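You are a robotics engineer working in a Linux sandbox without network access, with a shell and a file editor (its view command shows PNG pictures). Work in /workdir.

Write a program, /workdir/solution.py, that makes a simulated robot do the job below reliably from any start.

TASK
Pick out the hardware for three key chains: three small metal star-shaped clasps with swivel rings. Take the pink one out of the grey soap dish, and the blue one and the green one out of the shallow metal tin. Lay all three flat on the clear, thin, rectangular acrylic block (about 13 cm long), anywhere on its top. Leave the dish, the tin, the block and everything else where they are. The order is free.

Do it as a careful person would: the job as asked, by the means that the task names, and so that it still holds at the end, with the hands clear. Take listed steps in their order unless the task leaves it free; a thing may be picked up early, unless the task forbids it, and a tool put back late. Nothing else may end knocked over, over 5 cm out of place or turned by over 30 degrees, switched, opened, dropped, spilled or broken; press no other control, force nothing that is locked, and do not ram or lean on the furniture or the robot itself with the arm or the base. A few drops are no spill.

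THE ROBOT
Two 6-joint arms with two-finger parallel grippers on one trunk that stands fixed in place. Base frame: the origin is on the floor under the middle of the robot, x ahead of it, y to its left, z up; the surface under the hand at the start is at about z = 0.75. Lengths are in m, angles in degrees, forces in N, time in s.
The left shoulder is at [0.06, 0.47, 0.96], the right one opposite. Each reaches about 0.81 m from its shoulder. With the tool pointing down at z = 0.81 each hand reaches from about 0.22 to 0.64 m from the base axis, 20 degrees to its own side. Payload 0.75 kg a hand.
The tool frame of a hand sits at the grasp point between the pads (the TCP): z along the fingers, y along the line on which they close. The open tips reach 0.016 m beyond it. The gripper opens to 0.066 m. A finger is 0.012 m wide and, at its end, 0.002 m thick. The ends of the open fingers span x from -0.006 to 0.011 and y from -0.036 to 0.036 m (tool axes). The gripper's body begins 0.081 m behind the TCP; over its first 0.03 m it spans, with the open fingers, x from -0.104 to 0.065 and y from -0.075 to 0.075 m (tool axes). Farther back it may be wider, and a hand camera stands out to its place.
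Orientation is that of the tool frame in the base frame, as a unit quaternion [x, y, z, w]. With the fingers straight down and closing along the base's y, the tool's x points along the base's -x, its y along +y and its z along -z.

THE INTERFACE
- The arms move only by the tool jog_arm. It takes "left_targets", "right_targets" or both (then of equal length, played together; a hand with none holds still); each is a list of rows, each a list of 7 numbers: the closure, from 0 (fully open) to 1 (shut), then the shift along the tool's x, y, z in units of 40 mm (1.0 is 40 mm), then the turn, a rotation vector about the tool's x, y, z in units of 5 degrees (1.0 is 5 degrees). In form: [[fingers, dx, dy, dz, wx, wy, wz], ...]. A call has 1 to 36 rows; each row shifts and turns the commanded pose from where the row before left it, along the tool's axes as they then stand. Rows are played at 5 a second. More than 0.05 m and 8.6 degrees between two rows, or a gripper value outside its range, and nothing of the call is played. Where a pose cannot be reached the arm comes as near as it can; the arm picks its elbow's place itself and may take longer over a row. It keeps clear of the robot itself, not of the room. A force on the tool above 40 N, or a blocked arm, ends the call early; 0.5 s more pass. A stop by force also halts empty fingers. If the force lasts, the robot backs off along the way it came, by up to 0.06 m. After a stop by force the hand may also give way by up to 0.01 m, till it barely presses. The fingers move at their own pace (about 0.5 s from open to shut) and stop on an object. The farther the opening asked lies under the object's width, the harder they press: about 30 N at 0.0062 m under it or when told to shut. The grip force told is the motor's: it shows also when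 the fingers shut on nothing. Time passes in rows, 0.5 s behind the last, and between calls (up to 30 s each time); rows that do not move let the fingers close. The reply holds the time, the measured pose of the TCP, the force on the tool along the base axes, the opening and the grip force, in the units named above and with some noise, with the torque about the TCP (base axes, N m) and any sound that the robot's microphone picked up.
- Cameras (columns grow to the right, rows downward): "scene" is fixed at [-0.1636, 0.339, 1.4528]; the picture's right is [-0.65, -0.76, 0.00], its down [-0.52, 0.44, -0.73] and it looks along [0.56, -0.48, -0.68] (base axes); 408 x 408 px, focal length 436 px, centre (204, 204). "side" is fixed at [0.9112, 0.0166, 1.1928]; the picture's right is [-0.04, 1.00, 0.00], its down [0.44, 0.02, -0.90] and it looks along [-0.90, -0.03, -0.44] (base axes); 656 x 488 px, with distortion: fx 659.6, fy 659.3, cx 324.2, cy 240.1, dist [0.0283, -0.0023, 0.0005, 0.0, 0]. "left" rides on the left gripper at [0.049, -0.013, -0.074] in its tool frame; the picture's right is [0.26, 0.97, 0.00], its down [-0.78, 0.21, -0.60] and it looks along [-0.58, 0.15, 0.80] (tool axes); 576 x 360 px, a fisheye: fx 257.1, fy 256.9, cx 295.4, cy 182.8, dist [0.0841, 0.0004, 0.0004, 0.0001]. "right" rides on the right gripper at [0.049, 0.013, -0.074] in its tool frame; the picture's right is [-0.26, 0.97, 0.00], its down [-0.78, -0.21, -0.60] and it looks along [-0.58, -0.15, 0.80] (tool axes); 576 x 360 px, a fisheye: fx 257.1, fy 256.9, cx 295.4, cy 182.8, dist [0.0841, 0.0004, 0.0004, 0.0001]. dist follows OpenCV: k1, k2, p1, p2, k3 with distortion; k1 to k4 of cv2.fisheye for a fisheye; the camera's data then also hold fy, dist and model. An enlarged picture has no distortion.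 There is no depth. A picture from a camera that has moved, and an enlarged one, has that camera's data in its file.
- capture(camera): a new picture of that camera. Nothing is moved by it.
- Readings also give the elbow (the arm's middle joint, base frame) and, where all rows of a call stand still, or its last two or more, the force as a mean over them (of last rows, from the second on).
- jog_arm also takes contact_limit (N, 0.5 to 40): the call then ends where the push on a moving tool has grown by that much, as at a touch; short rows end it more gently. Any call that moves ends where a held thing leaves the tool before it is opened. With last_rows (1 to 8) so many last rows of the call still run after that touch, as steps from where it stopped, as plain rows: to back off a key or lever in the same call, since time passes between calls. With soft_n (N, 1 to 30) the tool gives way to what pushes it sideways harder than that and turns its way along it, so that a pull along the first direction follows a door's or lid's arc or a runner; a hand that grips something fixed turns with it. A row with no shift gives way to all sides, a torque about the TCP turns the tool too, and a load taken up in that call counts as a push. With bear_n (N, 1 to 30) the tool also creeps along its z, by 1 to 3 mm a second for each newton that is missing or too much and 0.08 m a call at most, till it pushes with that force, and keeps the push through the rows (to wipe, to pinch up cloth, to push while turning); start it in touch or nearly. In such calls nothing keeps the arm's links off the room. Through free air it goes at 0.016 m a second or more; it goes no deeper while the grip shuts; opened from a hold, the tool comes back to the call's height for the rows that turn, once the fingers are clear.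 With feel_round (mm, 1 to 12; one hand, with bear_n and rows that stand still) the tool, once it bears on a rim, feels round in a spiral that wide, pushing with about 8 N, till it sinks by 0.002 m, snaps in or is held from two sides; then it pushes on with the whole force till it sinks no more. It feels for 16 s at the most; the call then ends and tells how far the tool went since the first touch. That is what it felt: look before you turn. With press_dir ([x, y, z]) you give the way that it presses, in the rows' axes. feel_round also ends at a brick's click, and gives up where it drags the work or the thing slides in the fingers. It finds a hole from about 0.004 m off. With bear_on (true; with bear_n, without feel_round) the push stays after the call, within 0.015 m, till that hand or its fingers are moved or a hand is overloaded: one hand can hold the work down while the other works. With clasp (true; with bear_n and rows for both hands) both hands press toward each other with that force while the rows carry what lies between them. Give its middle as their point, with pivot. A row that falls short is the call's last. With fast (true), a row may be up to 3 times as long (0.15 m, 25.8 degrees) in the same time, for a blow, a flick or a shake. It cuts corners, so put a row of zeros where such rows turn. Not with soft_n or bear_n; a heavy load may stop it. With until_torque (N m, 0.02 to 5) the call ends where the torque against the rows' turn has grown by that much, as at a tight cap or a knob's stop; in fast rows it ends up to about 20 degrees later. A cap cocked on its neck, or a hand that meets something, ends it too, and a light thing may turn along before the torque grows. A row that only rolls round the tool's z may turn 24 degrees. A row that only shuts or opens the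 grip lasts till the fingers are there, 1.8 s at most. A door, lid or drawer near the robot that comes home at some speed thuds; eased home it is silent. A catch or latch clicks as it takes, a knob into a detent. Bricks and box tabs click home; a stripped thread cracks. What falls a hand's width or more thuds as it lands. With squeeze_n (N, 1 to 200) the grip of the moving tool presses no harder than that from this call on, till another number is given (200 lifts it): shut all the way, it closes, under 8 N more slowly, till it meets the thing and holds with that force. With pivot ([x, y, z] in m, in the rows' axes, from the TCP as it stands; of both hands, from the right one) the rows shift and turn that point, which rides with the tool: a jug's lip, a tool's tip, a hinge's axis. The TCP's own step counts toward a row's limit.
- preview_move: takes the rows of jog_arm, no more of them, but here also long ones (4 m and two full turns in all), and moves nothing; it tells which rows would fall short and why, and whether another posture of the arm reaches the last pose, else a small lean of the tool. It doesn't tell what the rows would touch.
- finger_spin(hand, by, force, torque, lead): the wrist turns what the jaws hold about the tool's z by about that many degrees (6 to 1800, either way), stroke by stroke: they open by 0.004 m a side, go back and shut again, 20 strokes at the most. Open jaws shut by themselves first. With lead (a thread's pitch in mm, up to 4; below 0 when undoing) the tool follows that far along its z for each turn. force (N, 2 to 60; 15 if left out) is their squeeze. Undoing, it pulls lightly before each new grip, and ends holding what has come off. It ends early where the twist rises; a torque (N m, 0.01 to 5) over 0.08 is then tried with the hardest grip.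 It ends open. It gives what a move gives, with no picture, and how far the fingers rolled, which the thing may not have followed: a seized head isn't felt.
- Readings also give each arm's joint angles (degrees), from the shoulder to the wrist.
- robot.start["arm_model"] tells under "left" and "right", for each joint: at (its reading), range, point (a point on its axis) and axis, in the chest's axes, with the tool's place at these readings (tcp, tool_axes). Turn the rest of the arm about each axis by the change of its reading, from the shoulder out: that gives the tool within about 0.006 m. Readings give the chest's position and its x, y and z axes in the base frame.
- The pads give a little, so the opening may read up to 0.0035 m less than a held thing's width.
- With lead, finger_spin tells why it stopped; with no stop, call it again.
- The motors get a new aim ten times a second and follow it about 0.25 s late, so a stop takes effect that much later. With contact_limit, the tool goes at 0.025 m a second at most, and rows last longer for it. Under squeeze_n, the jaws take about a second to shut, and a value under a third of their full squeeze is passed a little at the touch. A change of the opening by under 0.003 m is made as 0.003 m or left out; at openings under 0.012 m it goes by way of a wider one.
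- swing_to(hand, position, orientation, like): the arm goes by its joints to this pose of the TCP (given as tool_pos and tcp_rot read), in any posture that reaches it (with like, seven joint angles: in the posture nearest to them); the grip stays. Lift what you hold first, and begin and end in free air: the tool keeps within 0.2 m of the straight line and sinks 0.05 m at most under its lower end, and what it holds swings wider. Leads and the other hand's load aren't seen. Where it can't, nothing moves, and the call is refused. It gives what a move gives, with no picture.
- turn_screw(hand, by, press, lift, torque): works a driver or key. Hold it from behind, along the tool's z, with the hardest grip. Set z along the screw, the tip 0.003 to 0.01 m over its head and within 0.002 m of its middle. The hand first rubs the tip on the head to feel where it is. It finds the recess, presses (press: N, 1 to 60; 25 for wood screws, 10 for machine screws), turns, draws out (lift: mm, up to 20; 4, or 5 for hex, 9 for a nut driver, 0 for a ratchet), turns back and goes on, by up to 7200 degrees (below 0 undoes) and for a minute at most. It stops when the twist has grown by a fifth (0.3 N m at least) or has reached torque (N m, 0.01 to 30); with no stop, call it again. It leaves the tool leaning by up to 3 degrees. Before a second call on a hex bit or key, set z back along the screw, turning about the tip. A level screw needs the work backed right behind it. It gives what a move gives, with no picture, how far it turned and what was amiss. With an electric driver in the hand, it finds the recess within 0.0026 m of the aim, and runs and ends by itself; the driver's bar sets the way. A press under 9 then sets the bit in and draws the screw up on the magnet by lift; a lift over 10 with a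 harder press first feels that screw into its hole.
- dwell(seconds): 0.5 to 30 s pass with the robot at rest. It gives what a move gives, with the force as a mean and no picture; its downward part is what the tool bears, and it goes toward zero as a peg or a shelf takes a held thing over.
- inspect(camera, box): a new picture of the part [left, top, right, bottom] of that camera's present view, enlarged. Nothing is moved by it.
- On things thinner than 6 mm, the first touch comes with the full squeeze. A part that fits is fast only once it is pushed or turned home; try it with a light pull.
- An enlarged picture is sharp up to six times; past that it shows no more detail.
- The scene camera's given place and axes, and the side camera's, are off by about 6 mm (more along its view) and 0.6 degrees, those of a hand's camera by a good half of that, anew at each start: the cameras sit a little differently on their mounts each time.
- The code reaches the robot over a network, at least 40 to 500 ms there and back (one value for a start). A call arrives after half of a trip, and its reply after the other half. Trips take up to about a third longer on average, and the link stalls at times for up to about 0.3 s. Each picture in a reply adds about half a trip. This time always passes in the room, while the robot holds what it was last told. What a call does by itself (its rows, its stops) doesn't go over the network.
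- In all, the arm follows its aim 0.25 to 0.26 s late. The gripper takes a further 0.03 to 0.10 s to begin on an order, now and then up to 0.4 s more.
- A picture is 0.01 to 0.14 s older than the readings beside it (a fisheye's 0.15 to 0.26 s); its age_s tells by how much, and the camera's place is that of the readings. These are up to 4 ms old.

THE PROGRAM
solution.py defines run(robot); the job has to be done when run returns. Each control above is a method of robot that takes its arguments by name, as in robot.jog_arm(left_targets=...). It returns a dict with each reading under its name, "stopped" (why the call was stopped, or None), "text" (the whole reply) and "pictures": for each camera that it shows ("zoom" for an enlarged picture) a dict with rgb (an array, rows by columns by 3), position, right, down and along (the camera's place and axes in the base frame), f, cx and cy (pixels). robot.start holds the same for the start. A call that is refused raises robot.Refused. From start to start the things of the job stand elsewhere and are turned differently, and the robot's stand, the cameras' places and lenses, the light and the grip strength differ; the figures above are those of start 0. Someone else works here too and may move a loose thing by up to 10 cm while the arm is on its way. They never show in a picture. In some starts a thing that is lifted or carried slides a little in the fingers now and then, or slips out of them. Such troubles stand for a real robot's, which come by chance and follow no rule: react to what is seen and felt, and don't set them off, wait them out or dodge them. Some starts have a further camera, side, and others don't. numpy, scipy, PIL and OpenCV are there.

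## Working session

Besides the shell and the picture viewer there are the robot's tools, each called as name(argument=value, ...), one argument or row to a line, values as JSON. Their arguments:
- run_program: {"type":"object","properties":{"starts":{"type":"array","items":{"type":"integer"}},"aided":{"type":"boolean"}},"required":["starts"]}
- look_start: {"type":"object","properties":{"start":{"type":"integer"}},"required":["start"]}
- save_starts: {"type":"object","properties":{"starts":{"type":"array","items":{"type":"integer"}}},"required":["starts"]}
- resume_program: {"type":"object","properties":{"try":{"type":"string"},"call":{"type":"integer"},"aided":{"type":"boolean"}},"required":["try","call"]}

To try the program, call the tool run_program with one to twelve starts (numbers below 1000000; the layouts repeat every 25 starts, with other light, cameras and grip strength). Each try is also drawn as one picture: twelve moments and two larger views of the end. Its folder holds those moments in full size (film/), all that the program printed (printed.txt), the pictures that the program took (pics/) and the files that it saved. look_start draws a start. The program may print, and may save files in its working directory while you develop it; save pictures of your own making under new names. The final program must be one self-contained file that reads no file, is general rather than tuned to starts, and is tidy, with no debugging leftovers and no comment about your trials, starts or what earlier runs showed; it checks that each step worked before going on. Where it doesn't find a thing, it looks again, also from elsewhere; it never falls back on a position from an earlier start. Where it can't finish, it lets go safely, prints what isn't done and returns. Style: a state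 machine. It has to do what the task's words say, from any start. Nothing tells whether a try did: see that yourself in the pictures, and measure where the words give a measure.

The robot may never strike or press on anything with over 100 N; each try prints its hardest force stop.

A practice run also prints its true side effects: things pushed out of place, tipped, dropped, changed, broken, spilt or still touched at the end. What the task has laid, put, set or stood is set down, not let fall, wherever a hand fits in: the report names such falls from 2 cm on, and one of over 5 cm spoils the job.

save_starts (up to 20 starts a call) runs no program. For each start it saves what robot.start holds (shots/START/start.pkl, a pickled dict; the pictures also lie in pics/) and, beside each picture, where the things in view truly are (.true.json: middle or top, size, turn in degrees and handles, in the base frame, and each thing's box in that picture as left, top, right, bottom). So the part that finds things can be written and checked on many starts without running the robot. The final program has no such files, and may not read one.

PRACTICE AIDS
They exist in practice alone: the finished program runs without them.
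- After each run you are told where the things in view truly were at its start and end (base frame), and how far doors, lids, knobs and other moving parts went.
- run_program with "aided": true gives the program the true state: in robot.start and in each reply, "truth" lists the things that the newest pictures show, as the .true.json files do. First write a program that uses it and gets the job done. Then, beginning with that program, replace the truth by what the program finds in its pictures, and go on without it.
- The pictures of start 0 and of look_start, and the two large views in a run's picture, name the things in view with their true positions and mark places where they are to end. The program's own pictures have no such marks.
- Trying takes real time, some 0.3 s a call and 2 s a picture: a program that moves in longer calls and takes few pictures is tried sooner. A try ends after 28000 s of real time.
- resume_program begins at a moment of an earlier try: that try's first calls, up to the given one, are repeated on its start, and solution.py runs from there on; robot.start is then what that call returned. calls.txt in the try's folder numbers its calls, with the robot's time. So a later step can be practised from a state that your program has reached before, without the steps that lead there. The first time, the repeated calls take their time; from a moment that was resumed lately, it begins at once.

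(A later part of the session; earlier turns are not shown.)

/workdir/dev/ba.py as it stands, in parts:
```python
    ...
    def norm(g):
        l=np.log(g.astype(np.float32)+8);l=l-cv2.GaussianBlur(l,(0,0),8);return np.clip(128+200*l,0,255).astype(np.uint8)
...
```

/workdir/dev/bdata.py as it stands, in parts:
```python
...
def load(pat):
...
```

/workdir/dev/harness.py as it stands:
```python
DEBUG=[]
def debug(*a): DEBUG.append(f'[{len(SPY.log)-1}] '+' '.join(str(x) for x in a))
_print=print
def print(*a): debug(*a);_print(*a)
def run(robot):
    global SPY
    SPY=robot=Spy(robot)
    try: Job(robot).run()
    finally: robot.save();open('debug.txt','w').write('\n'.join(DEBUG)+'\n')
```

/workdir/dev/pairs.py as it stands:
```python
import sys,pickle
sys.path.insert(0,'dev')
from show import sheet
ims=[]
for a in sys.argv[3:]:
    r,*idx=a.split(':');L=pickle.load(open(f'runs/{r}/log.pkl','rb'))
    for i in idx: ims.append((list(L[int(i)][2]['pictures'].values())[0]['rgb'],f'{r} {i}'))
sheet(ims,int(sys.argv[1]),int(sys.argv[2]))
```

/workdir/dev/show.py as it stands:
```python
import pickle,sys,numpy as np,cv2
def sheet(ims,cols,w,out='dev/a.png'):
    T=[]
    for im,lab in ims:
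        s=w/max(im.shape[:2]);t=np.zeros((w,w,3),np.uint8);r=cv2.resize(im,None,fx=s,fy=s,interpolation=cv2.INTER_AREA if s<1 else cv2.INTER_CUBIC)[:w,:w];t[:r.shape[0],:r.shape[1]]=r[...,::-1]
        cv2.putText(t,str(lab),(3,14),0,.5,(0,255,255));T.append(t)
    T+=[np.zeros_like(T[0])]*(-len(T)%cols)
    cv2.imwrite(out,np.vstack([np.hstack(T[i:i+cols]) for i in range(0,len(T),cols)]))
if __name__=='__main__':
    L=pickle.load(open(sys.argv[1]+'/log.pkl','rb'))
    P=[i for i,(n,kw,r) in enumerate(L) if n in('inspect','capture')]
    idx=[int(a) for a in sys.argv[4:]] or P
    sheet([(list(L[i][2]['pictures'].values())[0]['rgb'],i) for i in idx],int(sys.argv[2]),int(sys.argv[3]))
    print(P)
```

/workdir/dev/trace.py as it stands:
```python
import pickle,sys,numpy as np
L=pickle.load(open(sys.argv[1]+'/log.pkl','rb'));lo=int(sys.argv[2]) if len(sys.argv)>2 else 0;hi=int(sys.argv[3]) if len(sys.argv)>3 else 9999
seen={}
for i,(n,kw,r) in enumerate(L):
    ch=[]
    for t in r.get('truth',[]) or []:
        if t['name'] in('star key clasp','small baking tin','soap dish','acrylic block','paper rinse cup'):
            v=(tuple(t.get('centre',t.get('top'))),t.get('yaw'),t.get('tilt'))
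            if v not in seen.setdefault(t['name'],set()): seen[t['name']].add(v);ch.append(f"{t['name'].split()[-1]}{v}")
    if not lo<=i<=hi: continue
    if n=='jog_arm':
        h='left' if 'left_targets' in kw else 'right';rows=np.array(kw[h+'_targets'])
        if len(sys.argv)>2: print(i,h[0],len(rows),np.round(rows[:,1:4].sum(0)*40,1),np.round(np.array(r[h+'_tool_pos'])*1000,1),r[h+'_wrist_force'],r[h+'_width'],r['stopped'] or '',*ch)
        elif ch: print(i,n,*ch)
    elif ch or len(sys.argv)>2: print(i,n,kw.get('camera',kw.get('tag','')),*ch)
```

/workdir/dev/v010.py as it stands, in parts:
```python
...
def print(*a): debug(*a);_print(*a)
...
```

```bash
cd /workdir; for d in runs/015*; do echo == $d; grep -v "wide\|laid\|hover\|place \|fingers l\|fingers r" $d/debug.txt | sed 's/skew \[[^]]*\] //' | cut -c1-150; done
```

```text
== runs/015_start2
[8] pick blue [360.8 159.1] 60  [0.34 0.56 0.54] -> 0
[44] grip blue yaw -107 miss [-1.   0.3 -0.3] True
[48]   held 0.0194 0.96 [ 0.2  0.1 -0.3] [2. 1.] 4
[55] dropped blue 0.48 [([0.34, 0.063, 0.752], 0)]
[58] pick blue [340.6  71.5] 85  [0.73 1.21 1.05] -> 0
[84] grip blue yaw 99 miss [0.  0.4 0.2] True
[88]   held 0.0191 0.89 [1.2 0.5 1.1] [3. 1.] -5
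[96] dropped blue 0.98 [([0.299, 0.0, 0.761], 0)]
[99] pick blue [308.2   9.8] 91  [0.17 0.32 0.37] -> 0
[104] pick green [378.6 200.9] -61  [0.33 0.47 0.57 0.5 ] -> 0
[129] grip green yaw -114 miss [ 0.  -1.8 -1.4] True
[133]   held 0.0252 0.87 [ 0.7 -0.2 -1.8] [ 1. -0.] 3
[142] dropped green 0.57 [([0.317, 0.075, 0.762], 24)]
[145] pick green [319.5  87.2] -110  [0.9  1.27 1.04 1.4 ] -> 0
[169] grip green yaw -162 miss [ 0.  -0.   2.7] True
[169] seat, green clasp: something keeps the fingers from coming down
[173] pick green [320.   84.2] -109  [1.41 1.32 1.03 1.42] -> 2
[198] grip green yaw -127 miss [-0.7  1.4 -2.2] False
[212] grip green yaw -127 miss [-0.4  0.6 -1.1] False
[216]   held 0.0254 0.84 [-0.6  0.5 -1.7] [-17.  14.] -6
[222] dropped green 0.46 [([0.293, 0.042, 0.754], 12)]
[225] pick green [294.1  52.3] -113  [0.42 0.48 0.57 0.44] -> 0
[252] grip green yaw -168 miss [-1.2  2.4 -2.1] True
[256]   held 0.0251 0.85 [-0.4 -0.   0.7] [ 2. -2.] 3
[262] dropped green 0.73 [([0.275, 0.006, 0.761], 0)]
[265] pick green [278.8  19.9] -129  [0.16 0.47 0.34 0.32] -> 0
[291] grip green yaw 178 miss [-1.4 -1.1 -1.4] True
[295]   held 0.0254 0.88 [-0.6 -0.1 -1.5] [0. 0.] 2
[302]   held 0.0254 0.8 [-0.7 -0.1 -1.1] [-0. -0.] 1
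[322] pick pink [ 347.7 -233.9] -59  [0.45 0.66 0.79 1.31] -> 0
[356] grip pink yaw -118 miss [-3.6 -1.4  2. ] True
[356] seat, pink clasp: something keeps the fingers from coming down
[360] pick pink [ 339.9 -225.2] -65  [1.04 0.71 0.83 1.33] -> 1
[385] grip pink yaw 168 miss [ 0.9 -0.4 -1.1] True
[389]   held 0.0237 0.92 [ 2.   0.2 -1.2] [3. 0.] -6
[395] dropped pink 0.19 [([0.34, -0.15, 0.758], 37)]
[398] pick pink [ 341.5 -155.3] -75  [0.46 0.81 0.65 1.02] -> 0
[408] seat, pink clasp: the clasp is not where it was
[411] pick pink [ 341.3 -155.6] -66  [0.91 0.73 0.56 1.12] -> 2
[417] seat, pink clasp: the clasp is not where it was
[420] pick pink [ 341.6 -155.8] -66  [0.91 0.74 1.06 1.13] -> 1
[442] grip pink yaw 126 miss [-1.5  3.9 12.3] True
[442] seat, pink clasp: something keeps the fingers from coming down
[446] pick pink [ 354.1 -141.2] -107  [0.67 0.68 0.57 1.11] -> 2
[471] grip pink yaw 57 miss [ 2.  -0.6 -0.9] True
[489] grip pink yaw 57 miss [ 3.5  1.6 -0.7] True
[507] grip pink yaw 57 miss [ 0.1  0.2 -0.8] True
[511]   held 0.0257 0.93 [ 0.  -0.7 -0.6] [-0.  2.] -2
[517] dropped pink 0.22 [([0.349, -0.106, 0.752], 0)]
[520] pick pink [ 351.6 -113.4] -68  [0.24 0.45 0.53 0.41] -> 0
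[545] grip pink yaw 58 miss [-0.4  0.3 -1. ] True
[549]   held 0.0254 0.95 [-0.4 -0.1 -0.5] [2. 4.] 3
[557] dropped pink 0.81 [([0.344, -0.036, 0.752], 178)]
[560] pick pink [349.3 -40.4] -23 down [0.53 0.7  0.71 1.52] -> 0
[581] grip pink yaw 32 miss [ 1.3 -0.9  6.2] True
[581] seat, pink clasp: something keeps the fingers from coming down
[585] pick pink [347.1 -41. ] -23 down [1.06 0.73 0.73 1.51] -> 2
[610] grip pink yaw 176 miss [-1.4  2.9 -0.6] True
[614]   held 0.0256 0.95 [-0.7  0.1 -1.1] [-2.  1.] 5
[621]   held 0.0256 0.96 [-0.7  0.2 -0.7] [-3. -1.] 5
[640] All three clasps lie on the block.
== runs/015_start26
[8] pick blue [365.9 142.1] 54  [0.4  0.62 0.59] -> 0
[19] search, blue clasp: the clasp is not where it was
[22] pick blue [335.7 169. ] -34  [0.26 0.64 0.46] -> 0
[61] grip blue yaw 165 miss [ 2.9  0.8 -0.2] True
[76] grip blue yaw 165 miss [ 0.5 -0.1 -0.3] True
[80]   held 0.0194 0.94 [-0.9 -0.1 -1.2] [2. 1.] 0
[88] dropped blue 0.51 [([0.323, 0.057, 0.752], 0)]
[91] pick blue [319.9  61.5] 6  [1.06 1.15 1.27] -> 0
[115] grip blue yaw -160 miss [2.2 0.1 0.4] True
[130] grip blue yaw -160 miss [-1.  -1.6 -0.1] True
[134]   held 0.0191 0.9 [-1.2 -0.2 -0.9] [3. 2.] -1
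[141] dropped blue 0.71 [([0.335, 0.006, 0.752], 178)]
[145] pick blue [329.6  -3.7] 175 down [0.64 0.86 0.82] -> 0
[192] grip blue yaw 162 miss [ 0.2 -0.2 -0.6] True
[196]   held 0.0194 0.91 [ 0.1 -0.5 -0.7] [-0.  1.] 1
[204]   held 0.0194 0.93 [ 0.5 -0.5 -1. ] [-0.  2.] 1
[216] pick green [371.2 195.1] -61  [0.34 0.44 0.58 0.51] -> 0
[241] grip green yaw -114 miss [-0.3 -0.2 -2. ] True
[245]   held 0.0252 0.86 [ 0.  -0.2 -2.2] [ 2. -1.] 2
[254] dropped green 0.59 [([0.313, 0.08, 0.762], 45)]
[257]   search green [0.31755096 0.08168705 0.758     ] 0.8 [316.9  82.4 742.8]
[257] pick green [313.7  81.7] -73  [1.08 0.66 1.3  1.31] -> 1
[263] seat, green clasp: the clasp is not where it was
[266]   search green [0.31372743 0.08165447 0.758     ] 0.81 [317.6  82.4 740.3]
[266] pick green [313.7  81.6] -73  [1.1  1.18 1.32 1.34] -> 0
[274] seat, green clasp: the clasp is not where it was
[277]   search green [0.31421516 0.07787558 0.758     ] 0.82 [317.5  83.  741.5]
[277] pick green [313.8  82.1] -73  [1.59 1.17 1.32 1.33] -> 1
[291] seat, green clasp: the clasp did not keep still
[297] pick pink [ 334.7 -220.7] -65  [0.51 0.73 0.83 1.41] -> 0
[323] grip pink yaw 62 miss [ 0.9  0.3 -1. ] True
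[327]   held 0.0252 0.95 [ 0.9 -0.1 -0.8] [3. 2.] -1
[335] dropped pink 0.39 [([0.338, -0.158, 0.752], 0)]
[338] pick pink [ 338.1 -159.7] -30  [0.44 0.81 0.78 0.9 ] -> 0
[365] seat, pink clasp: the clasp is not where it was
[369] pick pink [ 337.8 -158.1] -30  [0.97 0.79 0.8  0.88] -> 1
[384] seat, pink clasp: the fingers have met something
[388] pick pink [ 334.2 -160. ] -31  [0.98 1.3  0.82 0.89] -> 2
[403] seat, pink clasp: the fingers have met something
[408]   search green [0.31456002 0.08002321 0.758     ] 0.82 [317.6  82.9 741. ]
[408] pick green [313.8  82.2] -74  [1.6  1.68 1.32 1.34] -> 2
[416] seat, green clasp: the clasp is not where it was
[419]   search green [0.31509708 0.07872162 0.758     ] 0.8 [317.2  82.8 742.2]
[419] pick green [313.8  81.9] -73  [1.62 1.69 1.84 1.36] -> 3
[425] seat, green clasp: the clasp is not where it was
[428]   search green [0.31379587 0.08191736 0.758     ] 0.8 [317.1  82.5 742.3]
[428] pick green [313.7  81.8] -73  [1.59 1.67 1.81 1.83] -> 0
[442] seat, green clasp: the clasp did not keep still
[446] pick pink [ 335.1 -158.5] -30  [0.98 1.17 1.31 0.72] -> 3
[475] grip pink yaw 60 miss [-1.3 -0.2 -0.3] True
[479]   held 0.042 0.94 [-0.5 -1.1 -1.1] [ 0. -0.] -1
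[487] dropped pink 0.59 [([0.299, -0.065, 0.761], 0)]
[490] pick pink [303.4 -69.4] -13  [0.32 0.4  0.52 0.51] -> 0
[516] grip pink yaw 114 miss [ 0.1 -1.9 -1. ] True
[520]   held 0.0252 0.93 [ 0.4 -0.1 -1.4] [ 2. -2.] 1
[526] dropped pink 0.61 [([0.317, -0.056, 0.761], 0)]
[529] pick pink [315.8 -59.1] -11  [0.39 0.82 0.56 0.51] -> 0
[535]   search green [0.31363352 0.08065808 0.758     ] 0.81 [318.2  82.4 740.3]
[535] pick green [314.3  81.8] -74  [2.08 1.66 1.8  1.82] -> 1
[541] seat, green clasp: the clasp is not where it was
[544]   search green [0.31427408 0.08181292 0.758     ] 0.8 [317.9  82.4 739.1]
[544] pick green [313.8  81.5] -73  [2.11 2.17 1.83 1.85] -> 2
[568] grip green yaw 95 miss [-0.6  0.2  3.9] True
[568] seat, green clasp: something keeps the fingers from coming down
[572]   search green [0.31427964 0.07881011 0.758     ] 0.83 [322.2  78.1 744.1]
[572] pick green [319.   77.6] -75  [2.11 2.18 2.33 1.86] -> 3
[586] seat, green clasp: the clasp did not keep still
[588] Not on the block: green
== runs/015_start33
[18]   search blue [0.32  0.18  0.758] 0.82 [424.4  98.7 743.2]
[18] pick blue [416.4 102.1] 56  [0.15 0.67 0.29] -> 0
[56] grip blue yaw -107 miss [ 1.  -1.6 -0.2] True
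[60]   held 0.0194 0.96 [-0.2  0.1 -0.2] [3. 1.] 3
[67] dropped blue 0.49 [([0.401, 0.016, 0.752], 178)]
[70]   search blue [0.39583258 0.03532082 0.758     ] 0.83 [405.9  18.2 744.9]
[70] pick blue [402.2  19. ] -68 down [0.54 1.49 1.3 ] -> 0
[100] grip blue yaw 97 miss [ 0.2  0.9 -0. ] True
[104]   held 0.0192 0.92 [ 0.3  0.4 -0.1] [-2.  5.] -6
[112] dropped blue 0.88 [([0.377, -0.021, 0.761], 178)]
[116] pick blue [375.1 -22.8] -80 down [0.11 0.5  0.32] -> 0
[134] pick green [419.2 148.5] -60  [0.22 0.44 0.42 0.42] -> 0
[160] grip green yaw -114 miss [-0.3  1.2 -1.5] True
[164]   held 0.0253 0.85 [-1.4 -0.1 -1.5] [ 2. -0.] -2
[172] dropped green 0.5 [([0.375, 0.057, 0.759], 16)]
[175] pick green [379.5  59. ] -115  [0.71 0.73 1.07 0.51] -> 3
[199] grip green yaw 154 miss [ 0.9  1.3 -3.3] False
[217] grip green yaw 154 miss [-2.4 -1.   0.6] False
[235] grip green yaw 154 miss [-2.6 -1.5 -0.2] False
[248] grip green yaw 153 miss [ 0.8  0.6 -0.8] False
[251]   width 0.0205
[255] grip, green clasp: the fingers did not close on the clasp alone
[258]   search green [0.37704221 0.06029315 0.758     ] 0.73 [392.6  50.9 754.4]
[258] pick green [391.7  50.9] -91  [0.68 0.66 0.67 1.31] -> 1
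[278] grip green yaw -38 miss [-2.5 -1.3  9.8] True
[278] seat, green clasp: something keeps the fingers from coming down
[282]   search green [0.39350813 0.04746094 0.758     ] 0.75 [396.7  48.  754. ]
[282] pick green [395.7  47.9] -91  [0.71 1.17 0.67 0.79] -> 2
[305] grip green yaw -110 miss [ 1.2 -1.   1.9] True
[307]   width 0.0002
[311] grip, green clasp: the fingers did not close on the clasp alone
[317] pick pink [ 392.3 -271.4] -65  [0.53 0.75 0.83 1.4 ] -> 0
[342] grip pink yaw -119 miss [ 0.9  0.6 -0.8] True
[345] lift, pink clasp: the clasp is not in the fingers
[352] pick pink [ 394.9 -260.7] -98  [1.19 0.94 0.74 1.56] -> 2
[376] grip pink yaw -116 miss [-0.5  0.1  1.4] True
[379] lift, pink clasp: the clasp is not in the fingers
[386] pick pink [ 399.5 -252.5] -99  [0.95 1.   1.22 1.2 ] -> 0
[409] grip pink yaw 26 miss [ 0.8  0.2 15.2] True
[409] seat, pink clasp: something keeps the fingers from coming down
[414]   search green [0.39986885 0.03434027 0.758     ] 0.74 [405.1  39.  754.4]
[414] pick green [404.1  39. ] -87  [0.66 0.75 1.12 0.83] -> 0
[436] grip green yaw -141 miss [-0.5  1.2  2.7] True
[436] seat, green clasp: something keeps the fingers from coming down
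[440]   search green [0.40330457 0.04131743 0.758     ] 0.73 [404.6  38.6 752.9]
[440] pick green [403.3  38.7] -86  [1.18 0.75 1.13 0.91] -> 1
[461] grip green yaw -31 miss [-2.1 -0.5  9.8] True
[461] seat, green clasp: something keeps the fingers from coming down
[465]   search green [0.40776028 0.03495278 0.758     ] 0.72 [410.   37.3 754.7]
[465] pick green [409.1  37.4] -85  [1.19 1.24 0.61 1.1 ] -> 2
[489] grip green yaw -104 miss [-1.7  3.1 -1.6] False
[500] grip green yaw -104 miss [1.1 0.2 6.9] True
[500] seat, green clasp: something keeps the fingers from coming down
[505] pick pink [ 398.  -251.2] -100  [1.45 0.99 1.22 1.2 ] -> 1
[529] grip pink yaw 133 miss [-2.5 -1.1  1.5] True
[543] grip pink yaw 135 miss [-1.6 -1.9  1.6] True
[547]   held 0.0235 0.89 [ 1.5  0.2 -2.8] [-3. -3.] -5
[556] dropped pink 0.56 [([0.37, -0.116, 0.752], 0)]
[559] pick pink [ 369.6 -118.6] -171  [0.29 0.52 0.51 0.5 ] -> 0
[583] grip pink yaw 135 miss [ 0.5  1.5 -0.6] True
[587]   held 0.0251 0.86 [ 0.4 -0.4 -1. ] [4. 0.] 6
[593] dropped pink 0.47 [([0.359, -0.072, 0.752], 0)]
[596] pick pink [358.8 -73.6] -174  [0.44 0.72 0.73 0.71] -> 0
[618] grip pink yaw 132 miss [0.9 3.  7.5] True
[618] seat, pink clasp: something keeps the fingers from coming down
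[622] pick pink [358.6 -74.2] -174  [0.9  0.64 0.66 0.64] -> 3
[647] grip pink yaw 96 miss [-0.7  0.1 -0.3] True
[651]   held 0.0419 0.94 [ 0.1  0.6 -0.5] [ 2. -0.] -1
[657] dropped pink 0.8 [([0.351, -0.038, 0.761], 0)]
[660] pick pink [353.5 -40.1] -171  [0.34 0.38 0.53 0.47] -> 0
[666]   search green [0.40587236 0.02726911 0.758     ] 0.73 [410.1  31.6 754. ]
[666] pick green [408.9  31.7] -86  [1.17 1.24 1.11 1.2 ] -> 2
[691] grip green yaw 74 miss [-0.2 -2.2  0.9] True
[695]   held 0.0256 0.72 [-0.7  0.   0.7] [3. 1.] -1
[703] dropped green 0.59 [([0.378, -0.018, 0.761], 178), ([0.353, 0.029, 0.752], 178)]
[706] pick green [353.5  30.6] -131 down [0.62 0.67 0.86 0.64] -> 0
[730] grip green yaw 103 miss [ 0.6  0.5 12.5] True
[730] seat, green clasp: something keeps the fingers from coming down
[734] pick green [353.1  32. ] -131 down [1.04 0.66 0.77 0.64] -> 3
[757] grip green yaw -41 miss [2.6 1.5 7.5] True
[757] seat, green clasp: something keeps the fingers from coming down
[761] pick green [353.8  31.2] -130 down [1.06 0.6  0.78 1.07] -> 1
[788] grip green yaw 177 miss [-0.5  1.4  0.6] True
[792]   held 0.0235 0.77 [-3.1  1.1  3.9] [-1.  2.] 8
[799] dropped green 0.89 [([0.345, -0.009, 0.761], 178)]
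[803] pick green [349.1 -13.6] -137 down [0.27 0.48 0.41 0.43] -> 0
[807] All three clasps lie on the block.
== runs/015_start35
[8] pick blue [375.9 157.6] 56  [0.36 0.53 0.55] -> 0
[47] grip blue yaw -107 miss [ 0.3 -3.1 -0.5] True
[51]   held 0.0194 0.96 [-1.2  0.1 -0.6] [3. 2.] 0
[61] dropped blue 0.59 [([0.334, 0.007, 0.752], 0)]
[64] pick blue [337.3   4.6] 37  [0.45 0.68 0.65] -> 0
[90] grip blue yaw -132 miss [ 0.8 -0.7  9.6] True
[90] seat, blue clasp: something keeps the fingers from coming down
[94] pick blue [332.6   6.5] 35  [0.93 0.65 0.63] -> 2
[117] grip blue yaw -164 miss [-0.8 -1.7  0.3] True
[121]   held 0.0208 0.93 [-0.2  0.9  0.3] [ 3. -1.] 20
[128] dropped blue 0.65 [([0.31, -0.054, 0.761], 0)]
[132] pick blue [297.  -33.5] 21  [0.11 0.31 0.33] -> 0
[150] pick green [372.8 193.5] -59  [0.34 0.48 0.58 0.52] -> 0
[175] grip green yaw -115 miss [-1.5  0.5 -1.8] True
[179]   held 0.0248 0.86 [-4.5  0.3 -2.1] [ 3. -0.] -9
[188] dropped green 0.55 [([0.331, 0.062, 0.752], 0)]
[192] pick blue [306.6 -48.8] 21  [0.11 0.31 0.34] -> 0
[198] pick green [336.5  58.7] -45  [0.54 0.96 0.92 1.03] -> 0
[229] grip green yaw -100 miss [ 2.3 -2.2  2.7] True
[229] seat, green clasp: something keeps the fingers from coming down
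[233] pick green [335.2  61.4] -46  [1.06 0.98 0.94 1.06] -> 2
[257] grip green yaw -64 miss [ 1.2 -1.  -0.4] True
[261]   held 0.0183 0.88 [ 6.4  3.  -1. ] [ 1. -1.] -17
[267] dropped green 0.21 [([0.329, 0.032, 0.752], 0)]
[270] pick green [333.1  33.5] -36  [0.41 0.56 0.57 0.59] -> 0
[306] grip green yaw -92 miss [ 0.5 -0.4 -1. ] True
[310]   held 0.0253 0.86 [-0.5  0.1 -1.3] [3. 0.] 2
[320] dropped green 0.94 [([0.311, -0.086, 0.761], 0)]
[324] pick green [309.5 -81.5] -67  [0.18 0.44 0.38 0.37] -> 0
[333] pick pink [ 341.8 -214.2] -64  [0.45 0.64 0.74 1.23] -> 0
[357] grip pink yaw 61 miss [-0.9  0.7 -0.9] True
[361]   held 0.0253 0.95 [ 0.1 -0.  -0.4] [3. 3.] 2
[366] dropped pink 0.21 [([0.338, -0.194, 0.761], 2)]
[369] pick pink [ 331.4 -188.1] -49  [0.23 1.24 0.61 0.67] -> 0
[394] grip pink yaw -105 miss [ 1.   0.5 -0.4] True
[397] lift, pink clasp: the clasp is not in the fingers
[402] pick pink [ 330.4 -187.5] -54  [0.76 1.23 0.58 0.74] -> 2
[425] grip pink yaw 106 miss [-1.4 -0.2  1.2] True
[429]   held 0.0265 0.87 [ 0.7 -1.2 -1.3] [-6. -3.] -3
[435] dropped pink 0.5 [([0.322, -0.153, 0.752], 178)]
[438] pick pink [ 314.7 -147.4] -170 down [0.5  0.84 0.92 0.72] -> 0
[453] seat, pink clasp: the fingers have met something
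[457] pick pink [ 318.8 -145.4] -163 down [0.97 0.9  0.88 0.67] -> 3
[469] seat, pink clasp: the clasp is not where it was
[472] pick pink [ 318.7 -145.5] -163 down [0.96 0.9  0.88 1.16] -> 2
[487] seat, pink clasp: the fingers have met something
[491] pick pink [ 317.4 -143.4] -161 down [1.   0.89 1.35 1.19] -> 1
[499] seat, pink clasp: the clasp is not where it was
[502] pick pink [ 317.3 -143.1] -161 down [0.99 1.4  1.37 1.17] -> 0
[522] grip pink yaw 70 miss [ 0.9 -0.  13. ] True
[522] seat, pink clasp: something keeps the fingers from coming down
[526] pick pink [ 318.7 -144.7] -162 down [1.53 1.25 1.24 1.25] -> 2
[541] seat, pink clasp: the fingers have met something
[545] pick pink [ 318.4 -142.7] -161 down [1.5  1.22 1.7  1.22] -> 1
[560] seat, pink clasp: the fingers have met something
[564] pick pink [ 318.9 -145.8] -162 down [1.54 1.76 1.74 1.26] -> 3
[590] grip pink yaw -74 miss [-0.9 -0.2 -0.9] True
[594]   held 0.0421 0.96 [-0.2 -1.  -0.9] [-4.  1.] 0
[600] dropped pink 0.81 [([0.3, -0.124, 0.761], 178)]
[603] pick pink [ 295.5 -119.3] -41 down [0.22 0.46 0.4  0.43] -> 0
[636] grip pink yaw -168 miss [ 0.2  0.1 -0.9] True
[640]   held 0.0253 0.95 [ 1.  -0.3 -0.9] [ 0. -2.] 1
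[648]   held 0.0252 0.95 [ 1.  -0.3 -0.8] [-0. -2.] 2
[665] pick blue [302.4 -46. ] 21  [0.12 0.33 0.53] -> 0
[688] grip blue yaw -145 miss [-0.9 -1.2  2.5] True
[688] seat, blue clasp: something keeps the fingers from coming down
[692] pick blue [303.1 -47.3] 21  [0.62 0.32 0.55] -> 1
[718] grip blue yaw 108 miss [ 1.8  0.2 -1.9] True
[734] grip blue yaw 109 miss [ 1.1  1.9 -2.2] False
[748] grip blue yaw 109 miss [ 1.5  0.9 -0.4] False
[752]   held 0.0343 0.96 [ 3.  -0.6 -0.8] [0. 1.] 1
[762]   held 0.0343 0.96 [ 3.  -0.6 -0.5] [-0.  1.] 1
[778] All three clasps lie on the block.
```

```bash
cd /workdir; cat > dev/slips.py <<'E'
import pickle,sys,glob,numpy as np
for d in sorted(sum((glob.glob(a) for a in sys.argv[1:]),[])):
    try: L=pickle.load(open(d+'/log.pkl','rb'))
    except Exception: continue
    for i,(n,kw,r) in enumerate(L):
        if n=='jog_arm' and r['stopped'] and 'left the tool' in r['stopped']:
            h='left' if 'left_targets' in kw else 'right'
            j=i
            while not(L[j][0]=='jog_arm' and L[j][1].get(h+'_targets',[[0]])[0][0]<.99): j-=1
            G=[k for k in range(j+1,i+1) if L[k][0]=='jog_arm'];g=L[G[0]][2]
            p=np.array(r[h+'_tool_pos']);
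            t=[(t['centre'],t['tilt']) for t in L[min(i+1,len(L)-1)][2].get('truth',[]) if t['name']=='star key clasp' and np.linalg.norm((t['centre']-p)[:2])<.06]
            print(d[5:],i,h,'dt',round(r['clock']-g['clock'],1),'moved',np.round((p-g[h+'_tool_pos'])*1000),'w',g[h+'_width'],t)
E
python3 dev/slips.py 'runs/00[789]*' 'runs/01[01235]*'
```

```text
008_start0 201 right dt 2.8 moved [ 2.  3. 13.] w 0.0262 [([0.345, -0.214, 0.761], 1)]
009_start2 197 right dt 0.0 moved [0. 0. 0.] w 0.0182 [([0.347, -0.207, 0.776], 4)]
010_start7 244 right dt 6.5 moved [ 3.  1. 27.] w 0.0251 [([0.288, -0.189, 0.761], 14)]
011_start4 219 right dt 12.2 moved [-42. 118.  27.] w 0.0255 [([0.304, -0.135, 0.752], 0)]
012_start27 114 left dt 9.3 moved [-27. -60.  29.] w 0.0265 [([0.343, 0.139, 0.756], 0)]
012_start6 194 right dt 3.1 moved [ 4.  4. 11.] w 0.0262 [([0.335, -0.226, 0.761], 1)]
013_start30 217 left dt 7.8 moved [ 5. -4. 11.] w 0.0181 [([0.295, 0.222, 0.766], 90), ([0.319, 0.246, 0.756], 0)]
```

```bash
cd /workdir; python3 dev/trace.py runs/015_start33 | grep tin | cut -c1-130 | sed -n 2,40p; python3 dev/pairs.py 5 320 015_start26:257:261:263:291:568:365:384 015_start33:175:248:258:305:436:489 015_start2:398:408:442 015_start35:438:469:522:590
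```

```text
57 jog_arm clasp((0.422, 0.095, 0.756), -93.0, 0) clasp((0.422, 0.145, 0.756), -90.0, 0) tin((0.421, 0.119, 0.757), -90.0, 0)
59 jog_arm clasp((0.423, 0.095, 0.757), -93.0, 0) tin((0.422, 0.119, 0.757), -90.0, 0)
161 jog_arm clasp((0.421, 0.145, 0.756), -89.0, 0) tin((0.418, 0.12, 0.757), -90.0, 0)
249 jog_arm clasp((0.386, 0.048, 0.756), -111.0, 2) tin((0.451, 0.094, 0.757), -114.0, 0)
252 jog_arm clasp((0.39, 0.046, 0.756), -122.0, 0) tin((0.45, 0.093, 0.757), -114.0, 0)
276 jog_arm clasp((0.391, 0.045, 0.756), -121.0, 0) tin((0.451, 0.092, 0.757), -114.0, 0)
277 jog_arm clasp((0.392, 0.044, 0.756), -121.0, 0) tin((0.452, 0.091, 0.757), -114.0, 0)
279 jog_arm clasp((0.393, 0.043, 0.756), -121.0, 0) tin((0.453, 0.09, 0.757), -114.0, 0)
306 jog_arm clasp((0.402, 0.038, 0.756), -116.0, 0) tin((0.454, 0.09, 0.757), -113.0, 0)
434 jog_arm clasp((0.402, 0.037, 0.756), -116.0, 0) tin((0.455, 0.088, 0.757), -113.0, 0)
435 jog_arm clasp((0.403, 0.036, 0.756), -116.0, 0) tin((0.455, 0.088, 0.757), -112.0, 0)
458 jog_arm clasp((0.403, 0.035, 0.756), -116.0, 0) tin((0.455, 0.087, 0.757), -112.0, 0)
459 jog_arm clasp((0.405, 0.032, 0.756), -115.0, 0) tin((0.457, 0.084, 0.757), -112.0, 0)
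462 jog_arm tin((0.458, 0.084, 0.757), -112.0, 0)
687 jog_arm clasp((0.407, 0.03, 0.756), -115.0, 0) tin((0.458, 0.083, 0.757), -112.0, 0)
689 jog_arm tin((0.459, 0.083, 0.757), -112.0, 0)
692 jog_arm clasp((0.406, 0.031, 0.756), -114.0, 0) tin((0.464, 0.081, 0.757), -111.0, 0)
695 inspect left tin((0.464, 0.082, 0.757), -111.0, 0)
696 jog_arm clasp((0.404, 0.034, 0.776), -114.0, 1) tin((0.464, 0.083, 0.757), -112.0, 0)
722 jog_arm tin((0.466, 0.082, 0.757), -111.0, 0)
724 jog_arm tin((0.466, 0.083, 0.757), -111.0, 0)
725 jog_arm tin((0.465, 0.084, 0.757), -111.0, 0)
728 jog_arm tin((0.466, 0.084, 0.757), -111.0, 0)Traceback (most recent call last):
  File "/workdir/dev/pairs.py", line 7, in <module>
    for i in idx: ims.append((list(L[int(i)][2]['pictures'].values())[0]['rgb'],f'{r} {i}'))
                              ~~~~~~~~~~~~~~~~~~~~~~~~~~~~~~~~~~~~~~~^^^
IndexError: list index out of range
```

```bash
cd /workdir; ls; ls runs | tail -30; wc -l src/*.py; cat dev/build.sh
```

```text
dev
pics
runs
shots
solution.py
src
start0
008_start10
009_start2
009_start28
009_start36
009_start5
009_start8
010_start1
010_start2
010_start36
010_start7
010_start8
011_start0
011_start10
011_start3
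011_start4
011_start5
011_start7
012_start27
012_start5
012_start6
012_start9
013_start1
013_start30
013_start8
014_start0
014_start1
015_start2
015_start26
015_start33
015_start35
  198 src/a_head.py
  156 src/b_clasp.py
   70 src/c_block.py
  205 src/d_arm.py
  433 src/e_job.py
 1062 total
#!/bin/bash
cd /workdir
if [ "$1" = final ]; then
  cat src/a_head.py src/b_clasp.py src/c_block.py src/d_arm.py src/e_job.py | grep -v 'debug(' > solution.py
else
  cat src/a_head.py src/b_clasp.py src/c_block.py src/d_arm.py src/e_job.py dev/spy.py dev/harness.py $2 > solution.py
fi
python3 -m py_compile solution.py && rm -rf __pycache__ && wc solution.py
```

```bash
cd /workdir; cat src/a_head.py src/b_clasp.py
```

```text
"""Lay the pink, blue and green star clasps flat on the clear acrylic block.

The arms are soft and their readings are off by some millimetres and degrees, so each
fine move is steered by the hand's own camera, which is calibrated on the fingertips.
Lengths are in metres and angles in radians unless a name or a comment says otherwise.
"""
from dataclasses import dataclass

import cv2
import numpy as np
from scipy.ndimage import map_coordinates
from scipy.optimize import least_squares
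from scipy.spatial.transform import Rotation

MM = 0.001
DEG = np.pi / 180
UP = np.array([0.0, 0.0, 1.0])

TABLE_Z = 0.75
BLOCK_HALF = np.array([62.0, 24.5]) * MM
BLOCK_HEIGHT = 9 * MM
WIRE_RADIUS = 1.3 * MM

FULL_OPENING = 0.066
FINGER_END = np.array([3.2, 0.0, 16.0]) * MM     # midway between the fingers' ends, tool frame
FINGER_HALF_WIDTH = 4.8 * MM
FINGERS_DOWN = Rotation.from_quat([0, 1, 0, 0])

ORDER = ("blue", "green", "pink")
MAX_TRIES = 9                   # for each clasp
GOOD_LIKENESS = 0.62
TRAVEL_Z = TABLE_Z + 0.22       # the fingers' ends pass over everything at this height
GRIP_GAP = 5.5 * MM             # beside the star before closing, on each side
RELEASE_GAP = 3.5 * MM
LEAST_HOLD = 10 * MM            # narrower than this, the fingers hold nothing or a mere wire
SQUEEZE = 12                    # N
CARRY_HEIGHT = 28 * MM          # just over the rims, so that a clasp that slips does not fall far

# Spots on the table to look at, each with a turn of the hand; those near the robot come first.
LOOKOUTS = [(np.array([x, y]), yaw * DEG)
            for x, yaw in ((0.32, 0), (0.45, 0), (0.3, 180)) for y in (0.18, -0.18, 0.0, 0.36, -0.36)]


# ---------------------------------------------------------------- geometry

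def wrap(angle):
    return (angle + np.pi) % (2 * np.pi) - np.pi


def heading(angle):
    return np.array([np.cos(angle), np.sin(angle), 0.0])


def bearing(vector):
    return np.arctan2(vector[1], vector[0])


def turned(yaw):
    return Rotation.from_rotvec(yaw * UP)


def tool_yaw(rotation):
    """The turn of a downward tool about the vertical."""
    x, y, z, w = (rotation * FINGERS_DOWN.inv()).as_quat()
    return wrap(2 * np.arctan2(z, w))


def flat(points):
    """Points of the xy plane as points in space."""
    return np.insert(np.asarray(points, float), 2, 0.0, axis=-1)


def sample(image, pixels):
    return map_coordinates(image, [pixels[..., 1], pixels[..., 0]], order=1, mode="nearest")


def blur(image, sigma):
    return cv2.GaussianBlur(image.astype(np.float32), (0, 0), sigma)


@dataclass
class Pose:
    """A frame in space; for a clasp or the block, z is the normal of its flat side."""
    rot: Rotation
    pos: np.ndarray

    def __mul__(self, other):
        return Pose(self.rot * other.rot, self.apply(other.pos))

    def apply(self, points):
        return np.asarray(points) @ self.rot.as_matrix().T + self.pos

    def inv(self):
        return Pose(self.rot.inv(), -self.rot.inv().apply(self.pos))

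    @property
    def yaw(self):
        return bearing(self.rot.apply([1, 0, 0]))

    @property
    def face_down(self):
        return self.rot.apply(UP)[2] < 0


def lying(pos, yaw, face_down=False):
    return Pose(turned(yaw) * Rotation.from_rotvec([np.pi * face_down, 0, 0]), np.array(pos, float))


def camera_pose(picture):
    axes = np.array([picture["right"], picture["down"], picture["along"]], float)
    return Pose(Rotation.from_matrix(axes.T), np.array(picture["position"], float))


class View:
    """A picture and the pose of its camera."""

    def __init__(self, picture, camera):
        self.picture, self.camera, self.rgb = picture, camera, picture["rgb"]
        self.size = np.array(self.rgb.shape[1::-1])
        self.clear = np.ones(self.rgb.shape[:2], np.float32)     # 0 where a finger is in the way

    def project(self, points):
        local = (np.asarray(points) - self.camera.pos) @ self.camera.rot.as_matrix()
        side, depth = local[..., :2], local[..., 2:]
        if self.picture.get("model") == "fisheye":
            radius = np.linalg.norm(side, axis=-1, keepdims=True) + 1e-12
            angle = np.arctan2(radius, depth)
            side = side / radius * angle * np.polyval([*self.picture["dist"][::-1], 1], angle ** 2)
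        else:
            side = side / np.maximum(depth, 1e-6)
        focal = [self.picture["f"], self.picture.get("fy", self.picture["f"])]
        return side * focal + [self.picture["cx"], self.picture["cy"]]

    def shows(self, pixels):
        return np.all((pixels >= 0) & (pixels <= self.size - 1), axis=-1)

    def hide(self, corners):
        cv2.fillConvexPoly(self.clear, cv2.convexHull(np.round(self.project(corners)).astype(np.int32)), 0)

    def pixels_per_metre(self, point):
        return self.picture["f"] / np.linalg.norm(point - self.camera.pos)

    def plan_pixels(self, plane, half, step):
        """Pixels of a square grid about a plane's origin; columns follow its x, rows its y."""
        ticks = np.arange(-round(half / step), round(half / step) + 1) * step
        return self.project(plane.apply(flat(np.stack(np.meshgrid(ticks, ticks), -1)))).astype(np.float32)


def onto_plane(view, pose, height):
    """A flat thing's pose, moved along its line of sight to a known height."""
    ray = pose.pos - view.camera.pos
    return lying(view.camera.pos + ray * (height - view.camera.pos[2]) / ray[2], pose.yaw, pose.face_down)


# ---------------------------------------------------------------- fingertips

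def finger_outline(opening, side, length):
    """The corners of a finger's outline as the hand camera sees it, up to a length from its end."""
    middle = FINGER_END + [0, side * (opening / 2 - 0.2 * MM), 0]
    near, far = middle + [FINGER_HALF_WIDTH, 0, 0], middle - [FINGER_HALF_WIDTH, 0, 0]
    outer = near + [0, side * 2.5 * MM, 0]
    return np.array([far + length * np.array([-0.358, side * 0.1, -1]), far, near,
                     outer, outer + length * np.array([0.2, side * 0.425, -1])])


def finger_edges(opening):
    """Points on the fingers' outline, with its direction there and their side."""
    points, directions, sides = [], [], []
    for side in (-1, 1):
        corners = finger_outline(opening, side, 12 * MM)
        for a, b in corners[[[0, 1], [1, 2], [3, 4]]]:
            for share in np.linspace(0.12, 0.88, 8):
                points.append(a + (b - a) * share)
                directions.append(b - a)
                sides.append(side)
    return np.array(points), np.array(directions), np.array(sides)


def fit_fingers(view, opening):
    """How far the fingers seem shifted in a view given in the tool frame, and how well they stand out."""
    light = np.log(blur(view.rgb.mean(2), 0.7) + 20)
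    points, directions, sides = finger_edges(opening)
    along = view.project(points + 1e-3 * directions) - view.project(points)
    outward = along[:, ::-1] * [1, -1] * (sides / np.linalg.norm(along, axis=1))[:, None]
    shifts = np.mgrid[-9:9.1:0.5, -9:9.1:0.5, -9:9.1:1.5].reshape(3, -1).T * MM

    def contrast(pixels):
        return sample(light, pixels + 3 * outward) - sample(light, pixels - 3 * outward)

    shift = shifts[np.clip(contrast(view.project(points + shifts[:, None])), -0.8, 0.8).mean(1).argmax()]
    for reach in (6, 4, 3):
        pixels, steps = view.project(points + shift), np.arange(-reach, reach, 0.25)
        profiles = sample(light, pixels[:, None] + outward[:, None] * steps[:, None])
        edges = pixels + outward * steps[np.gradient(profiles, axis=1).argmax(1), None]
        shift = least_squares(lambda s: ((view.project(points + s) - edges) * outward).sum(1),
                              shift, loss="cauchy", x_scale=MM).x
    return shift, np.percentile(contrast(view.project(points + shift)), 15)


# ---------------------------------------------------------------- clasps

class Grip:
    """A way to take a clasp: the fingers' middle, the direction of their closing and the width between them."""

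    def __init__(self, middle, degrees, width):
        self.pose, self.width = lying(flat(middle) * MM, degrees * DEG), width * MM


class Shape:
    """The outline of a clasp, given in mm with the star's middle at the origin and the ring toward +x.

    Its grips go from a notch of the star to the tip opposite, or lengthwise; the first is the surest.
    """
    STEP = 0.25 * MM
    HALF = 35 * MM

    def __init__(self, frame, gate, barrel, ring, grips):
        circle = [ring + 5.6 * heading(a)[:2] for a in np.linspace(0, 2 * np.pi, 25)]
        ticks = np.arange(-140, 141) * self.STEP
        grid = np.stack(np.meshgrid(ticks, ticks), -1)
        gap = np.full(grid.shape[:2], np.inf)
        for line, radius in ((frame, 1.25), (gate, 1.0), (barrel, 2.1), (circle, 0.95)):
            line = np.array(line, float) * MM
            for a, b in zip(line, line[1:]):
                share = np.clip((grid - a) @ (b - a) / ((b - a) @ (b - a)), 0, 1)
                gap = np.minimum(gap, np.linalg.norm(grid - a - share[..., None] * (b - a), axis=-1) - radius * MM)
        self.mask = np.clip(0.5 - gap / self.STEP, 0, 1).astype(np.float32)
        near = (gap < 2 * MM)[::2, ::2]
        self.points = flat(grid[::2, ::2][near])
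        self.cover = blur(self.mask, 2.4)[::2, ::2][near]
        self.wire = self.points[self.cover > 0.7]
        self.hull = flat(cv2.convexHull(grid[gap < 0].astype(np.float32))[:, 0])
        self.grips = grips

    def covers(self, points):
        """For points in the clasp's frame, 1 on its wire and 0 beside it."""
        return sample(self.mask, (points + self.HALF) / self.STEP)


def star_corner(index):
    return (6.8 if index % 2 else 13.1) * heading(36 * DEG * index)[:2]


LARGE = Shape(frame=[star_corner(i) for i in range(-1, 8)] + [star_corner(i) for i in range(6, -1, -1)] + [(20, 0)],
              gate=[star_corner(i) for i in (7, 8, 9)], barrel=[(20.5, 0), (23, 0)], ring=(25.1, 0),
              grips=[Grip((-0.8, -2.1), 36, 24.9), Grip((-0.8, 2.1), 144, 24.9),
                     Grip((1.7, 1.4), 72, 24.9), Grip((10.9, 0), 0, 41.6)])
SMALL = Shape(frame=[(-3.3, 7.7), (-3.9, 2.4), (-10.8, 0.4), (-3.9, -2.6), (-3.6, -10.2), (1.6, -4.8),
                     (8.8, -6.8), (5.5, -1.0), (9.2, 5.8)],
              gate=[(9.2, 6.0), (2.5, 5.9), (-2.5, 7.7)], barrel=[(9, -0.6), (12.8, 0)], ring=(15.5, 0.4),
              grips=[Grip((0, 0), 105, 19), Grip((5, 0.4), 0, 34), Grip((-0.5, -2), 70, 19.5)])
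SHAPES = {"pink": LARGE, "blue": SMALL, "green": LARGE}


def tint(rgb, colour):
    """How much more of a colour each pixel has than the picture's bright background."""
    light = blur(rgb, 0.8) + 1
    level = light.mean(2)
    white = np.median((light / level[..., None])[level >= np.median(level)], axis=0)
    red, green, blue = np.moveaxis(light / white / 160, 2, 0)
    if colour == "pink":
        return np.minimum(red - green, 2.5 * (blue - green) + 0.1)
    if colour == "green":
        return np.minimum(green - red, 1.3 * (green - blue))
    return np.minimum(blue - red, 4 * (blue - green) + 0.05)


def set_apart(rgb, wire_pixels, other_pixels):
    """A picture that is 1 on a wire and 0 around it, by the blend of colours that parts them best here."""
    light = blur(rgb, 0.8)
    wire, other = (light[tuple(np.round(pixels).astype(int).T[::-1])] for pixels in (wire_pixels, other_pixels))
    blend = np.linalg.solve(np.cov(wire.T) + np.cov(other.T) + 9 * np.eye(3), wire.mean(0) - other.mean(0))
    low, high = np.median(other @ blend), np.median(wire @ blend)
    return (light @ blend - low) / max(high - low, 1e-6)


def fit_clasp(view, colouring, shape, guess):
    """Refine a clasp's pose, first on its tint and then free of its reflection. Gives pose and likeness, 1 at best."""
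    ray = guess.pos - view.camera.pos
    ray /= np.linalg.norm(ray)
    scale = view.pixels_per_metre(guess.pos)

    def pose(x):
        return Pose(Rotation.from_rotvec(x[3:6]) * guess.rot, guess.pos + x[:3])

    x = np.array([0, 0, 0, 0, 0, 0, 1.0, 0])
    for softness, by_tint in ((1.0 * MM, True), (0.7 * MM, False), (0.5 * MM, False)):
        pixels = view.project(pose(x).apply(shape.points))
        shown = view.shows(pixels) & (sample(view.clear, pixels) > 0.99)
        points, pixels, cover = shape.points[shown], pixels[shown], shape.cover[shown]
        if shown.mean() < 0.35:
            return guess, 0.0
        level = np.percentile(sample(colouring, pixels[cover > 0.8]), 70)
        if by_tint:
            wire = colouring / max(level, 0.1)
        elif level > 0.04:
            wire = set_apart(view.rgb, pixels[cover > 0.8], pixels[cover < 0.1])
        else:
            return guess, 0.0
        wire = blur(np.clip((wire - 0.25) / 0.5, 0, 1), softness * scale)

        def misfit(x):
            seen = sample(wire, view.project(pose(x).apply(points)))
            return np.r_[seen - x[6] * cover - x[7], x[3:5] / (5 * DEG), x[:3] @ ray / 0.02, 15 * (x[6] - 0.9)]

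        x = least_squares(misfit, x, x_scale=[MM] * 3 + [0.05] * 5, max_nfev=15, ftol=1e-3).x
    seen = sample(wire, view.project(pose(x).apply(points)))
    return pose(x), np.corrcoef(seen, cover)[0, 1] * shown.mean() ** 0.25 if seen.std() > 0.05 else 0.0


def find_clasp(view, colour, near, reach, like=None):
    """The best match for a clasp within reach of a point, and its likeness.

    It may lie any way round and either side up, unless a pose is given that it must be like.
    """
    shape, colouring, step = SHAPES[colour], tint(view.rgb, colour), 0.75 * MM
    pixels = view.plan_pixels(lying(near, 0), reach + Shape.HALF, step)
    plan = cv2.remap(np.clip(colouring / 0.3, 0, 1), pixels, None, cv2.INTER_LINEAR)
    plan = blur(plan, 1) - blur(plan, 4)
    mask, side = blur(shape.mask, 3), 2 * round(Shape.HALF / step) + 1
    matches = []
    for face_down in [like.face_down] if like else [False, True]:
        for yaw in like.yaw + np.arange(-40, 41, 8) * DEG if like else np.arange(0, 360, 8) * DEG:
            warp = lying(near, yaw, face_down).rot.as_matrix()[:2, :2] * Shape.STEP / step
            template = cv2.warpAffine(mask, np.c_[warp, side // 2 - warp.sum(1) * (len(mask) // 2)], (side, side))
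            _, score, _, spot = cv2.minMaxLoc(cv2.matchTemplate(plan, template, cv2.TM_CCORR))
            offset = flat(np.array(spot) + side // 2 - len(plan) // 2) * step
            matches.append((score, lying(near + offset, yaw, face_down)))
    guesses = []
    for _, guess in sorted(matches, key=lambda match: -match[0]):
        if len(guesses) < 4 and all(np.linalg.norm(guess.pos - other.pos) > 5 * MM
                                    or (guess.rot * other.rot.inv()).magnitude() > 20 * DEG for other in guesses):
            guesses.append(guess)
    fits = [fit_clasp(view, colouring, shape, guess) for guess in guesses + ([like] if like else [])]
    return max(fits, key=lambda fit: fit[1])


def crowding(view, shape, pose, grip):
    """How much the places for a grip's fingers differ from the floor under the clasp, as walls and things do."""
    light = np.log(blur(view.rgb, 1) + 20)

    def colours(points):
        pixels = view.project(pose.apply(points))
        return np.stack([sample(channel, pixels) for channel in np.moveaxis(light, 2, 0)], -1)

    floor = np.median(colours(shape.points[shape.cover < 0.05]), axis=0)
    outward, across = np.mgrid[4:24, -6:7].reshape(2, -1) * MM
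    worst = 0.0
    for side in (-1, 1):
        points = grip.pose.apply(flat(np.c_[side * (grip.width / 2 + outward), across]))
        free = np.linalg.norm(points[:, None] - shape.wire[::4], axis=-1).min(1) > 2.5 * MM
        weights = free * np.exp(-outward / 0.012)
        worst = max(worst, np.average(((colours(points) - floor) ** 2).sum(1), weights=weights))
    return np.sqrt(worst)
```

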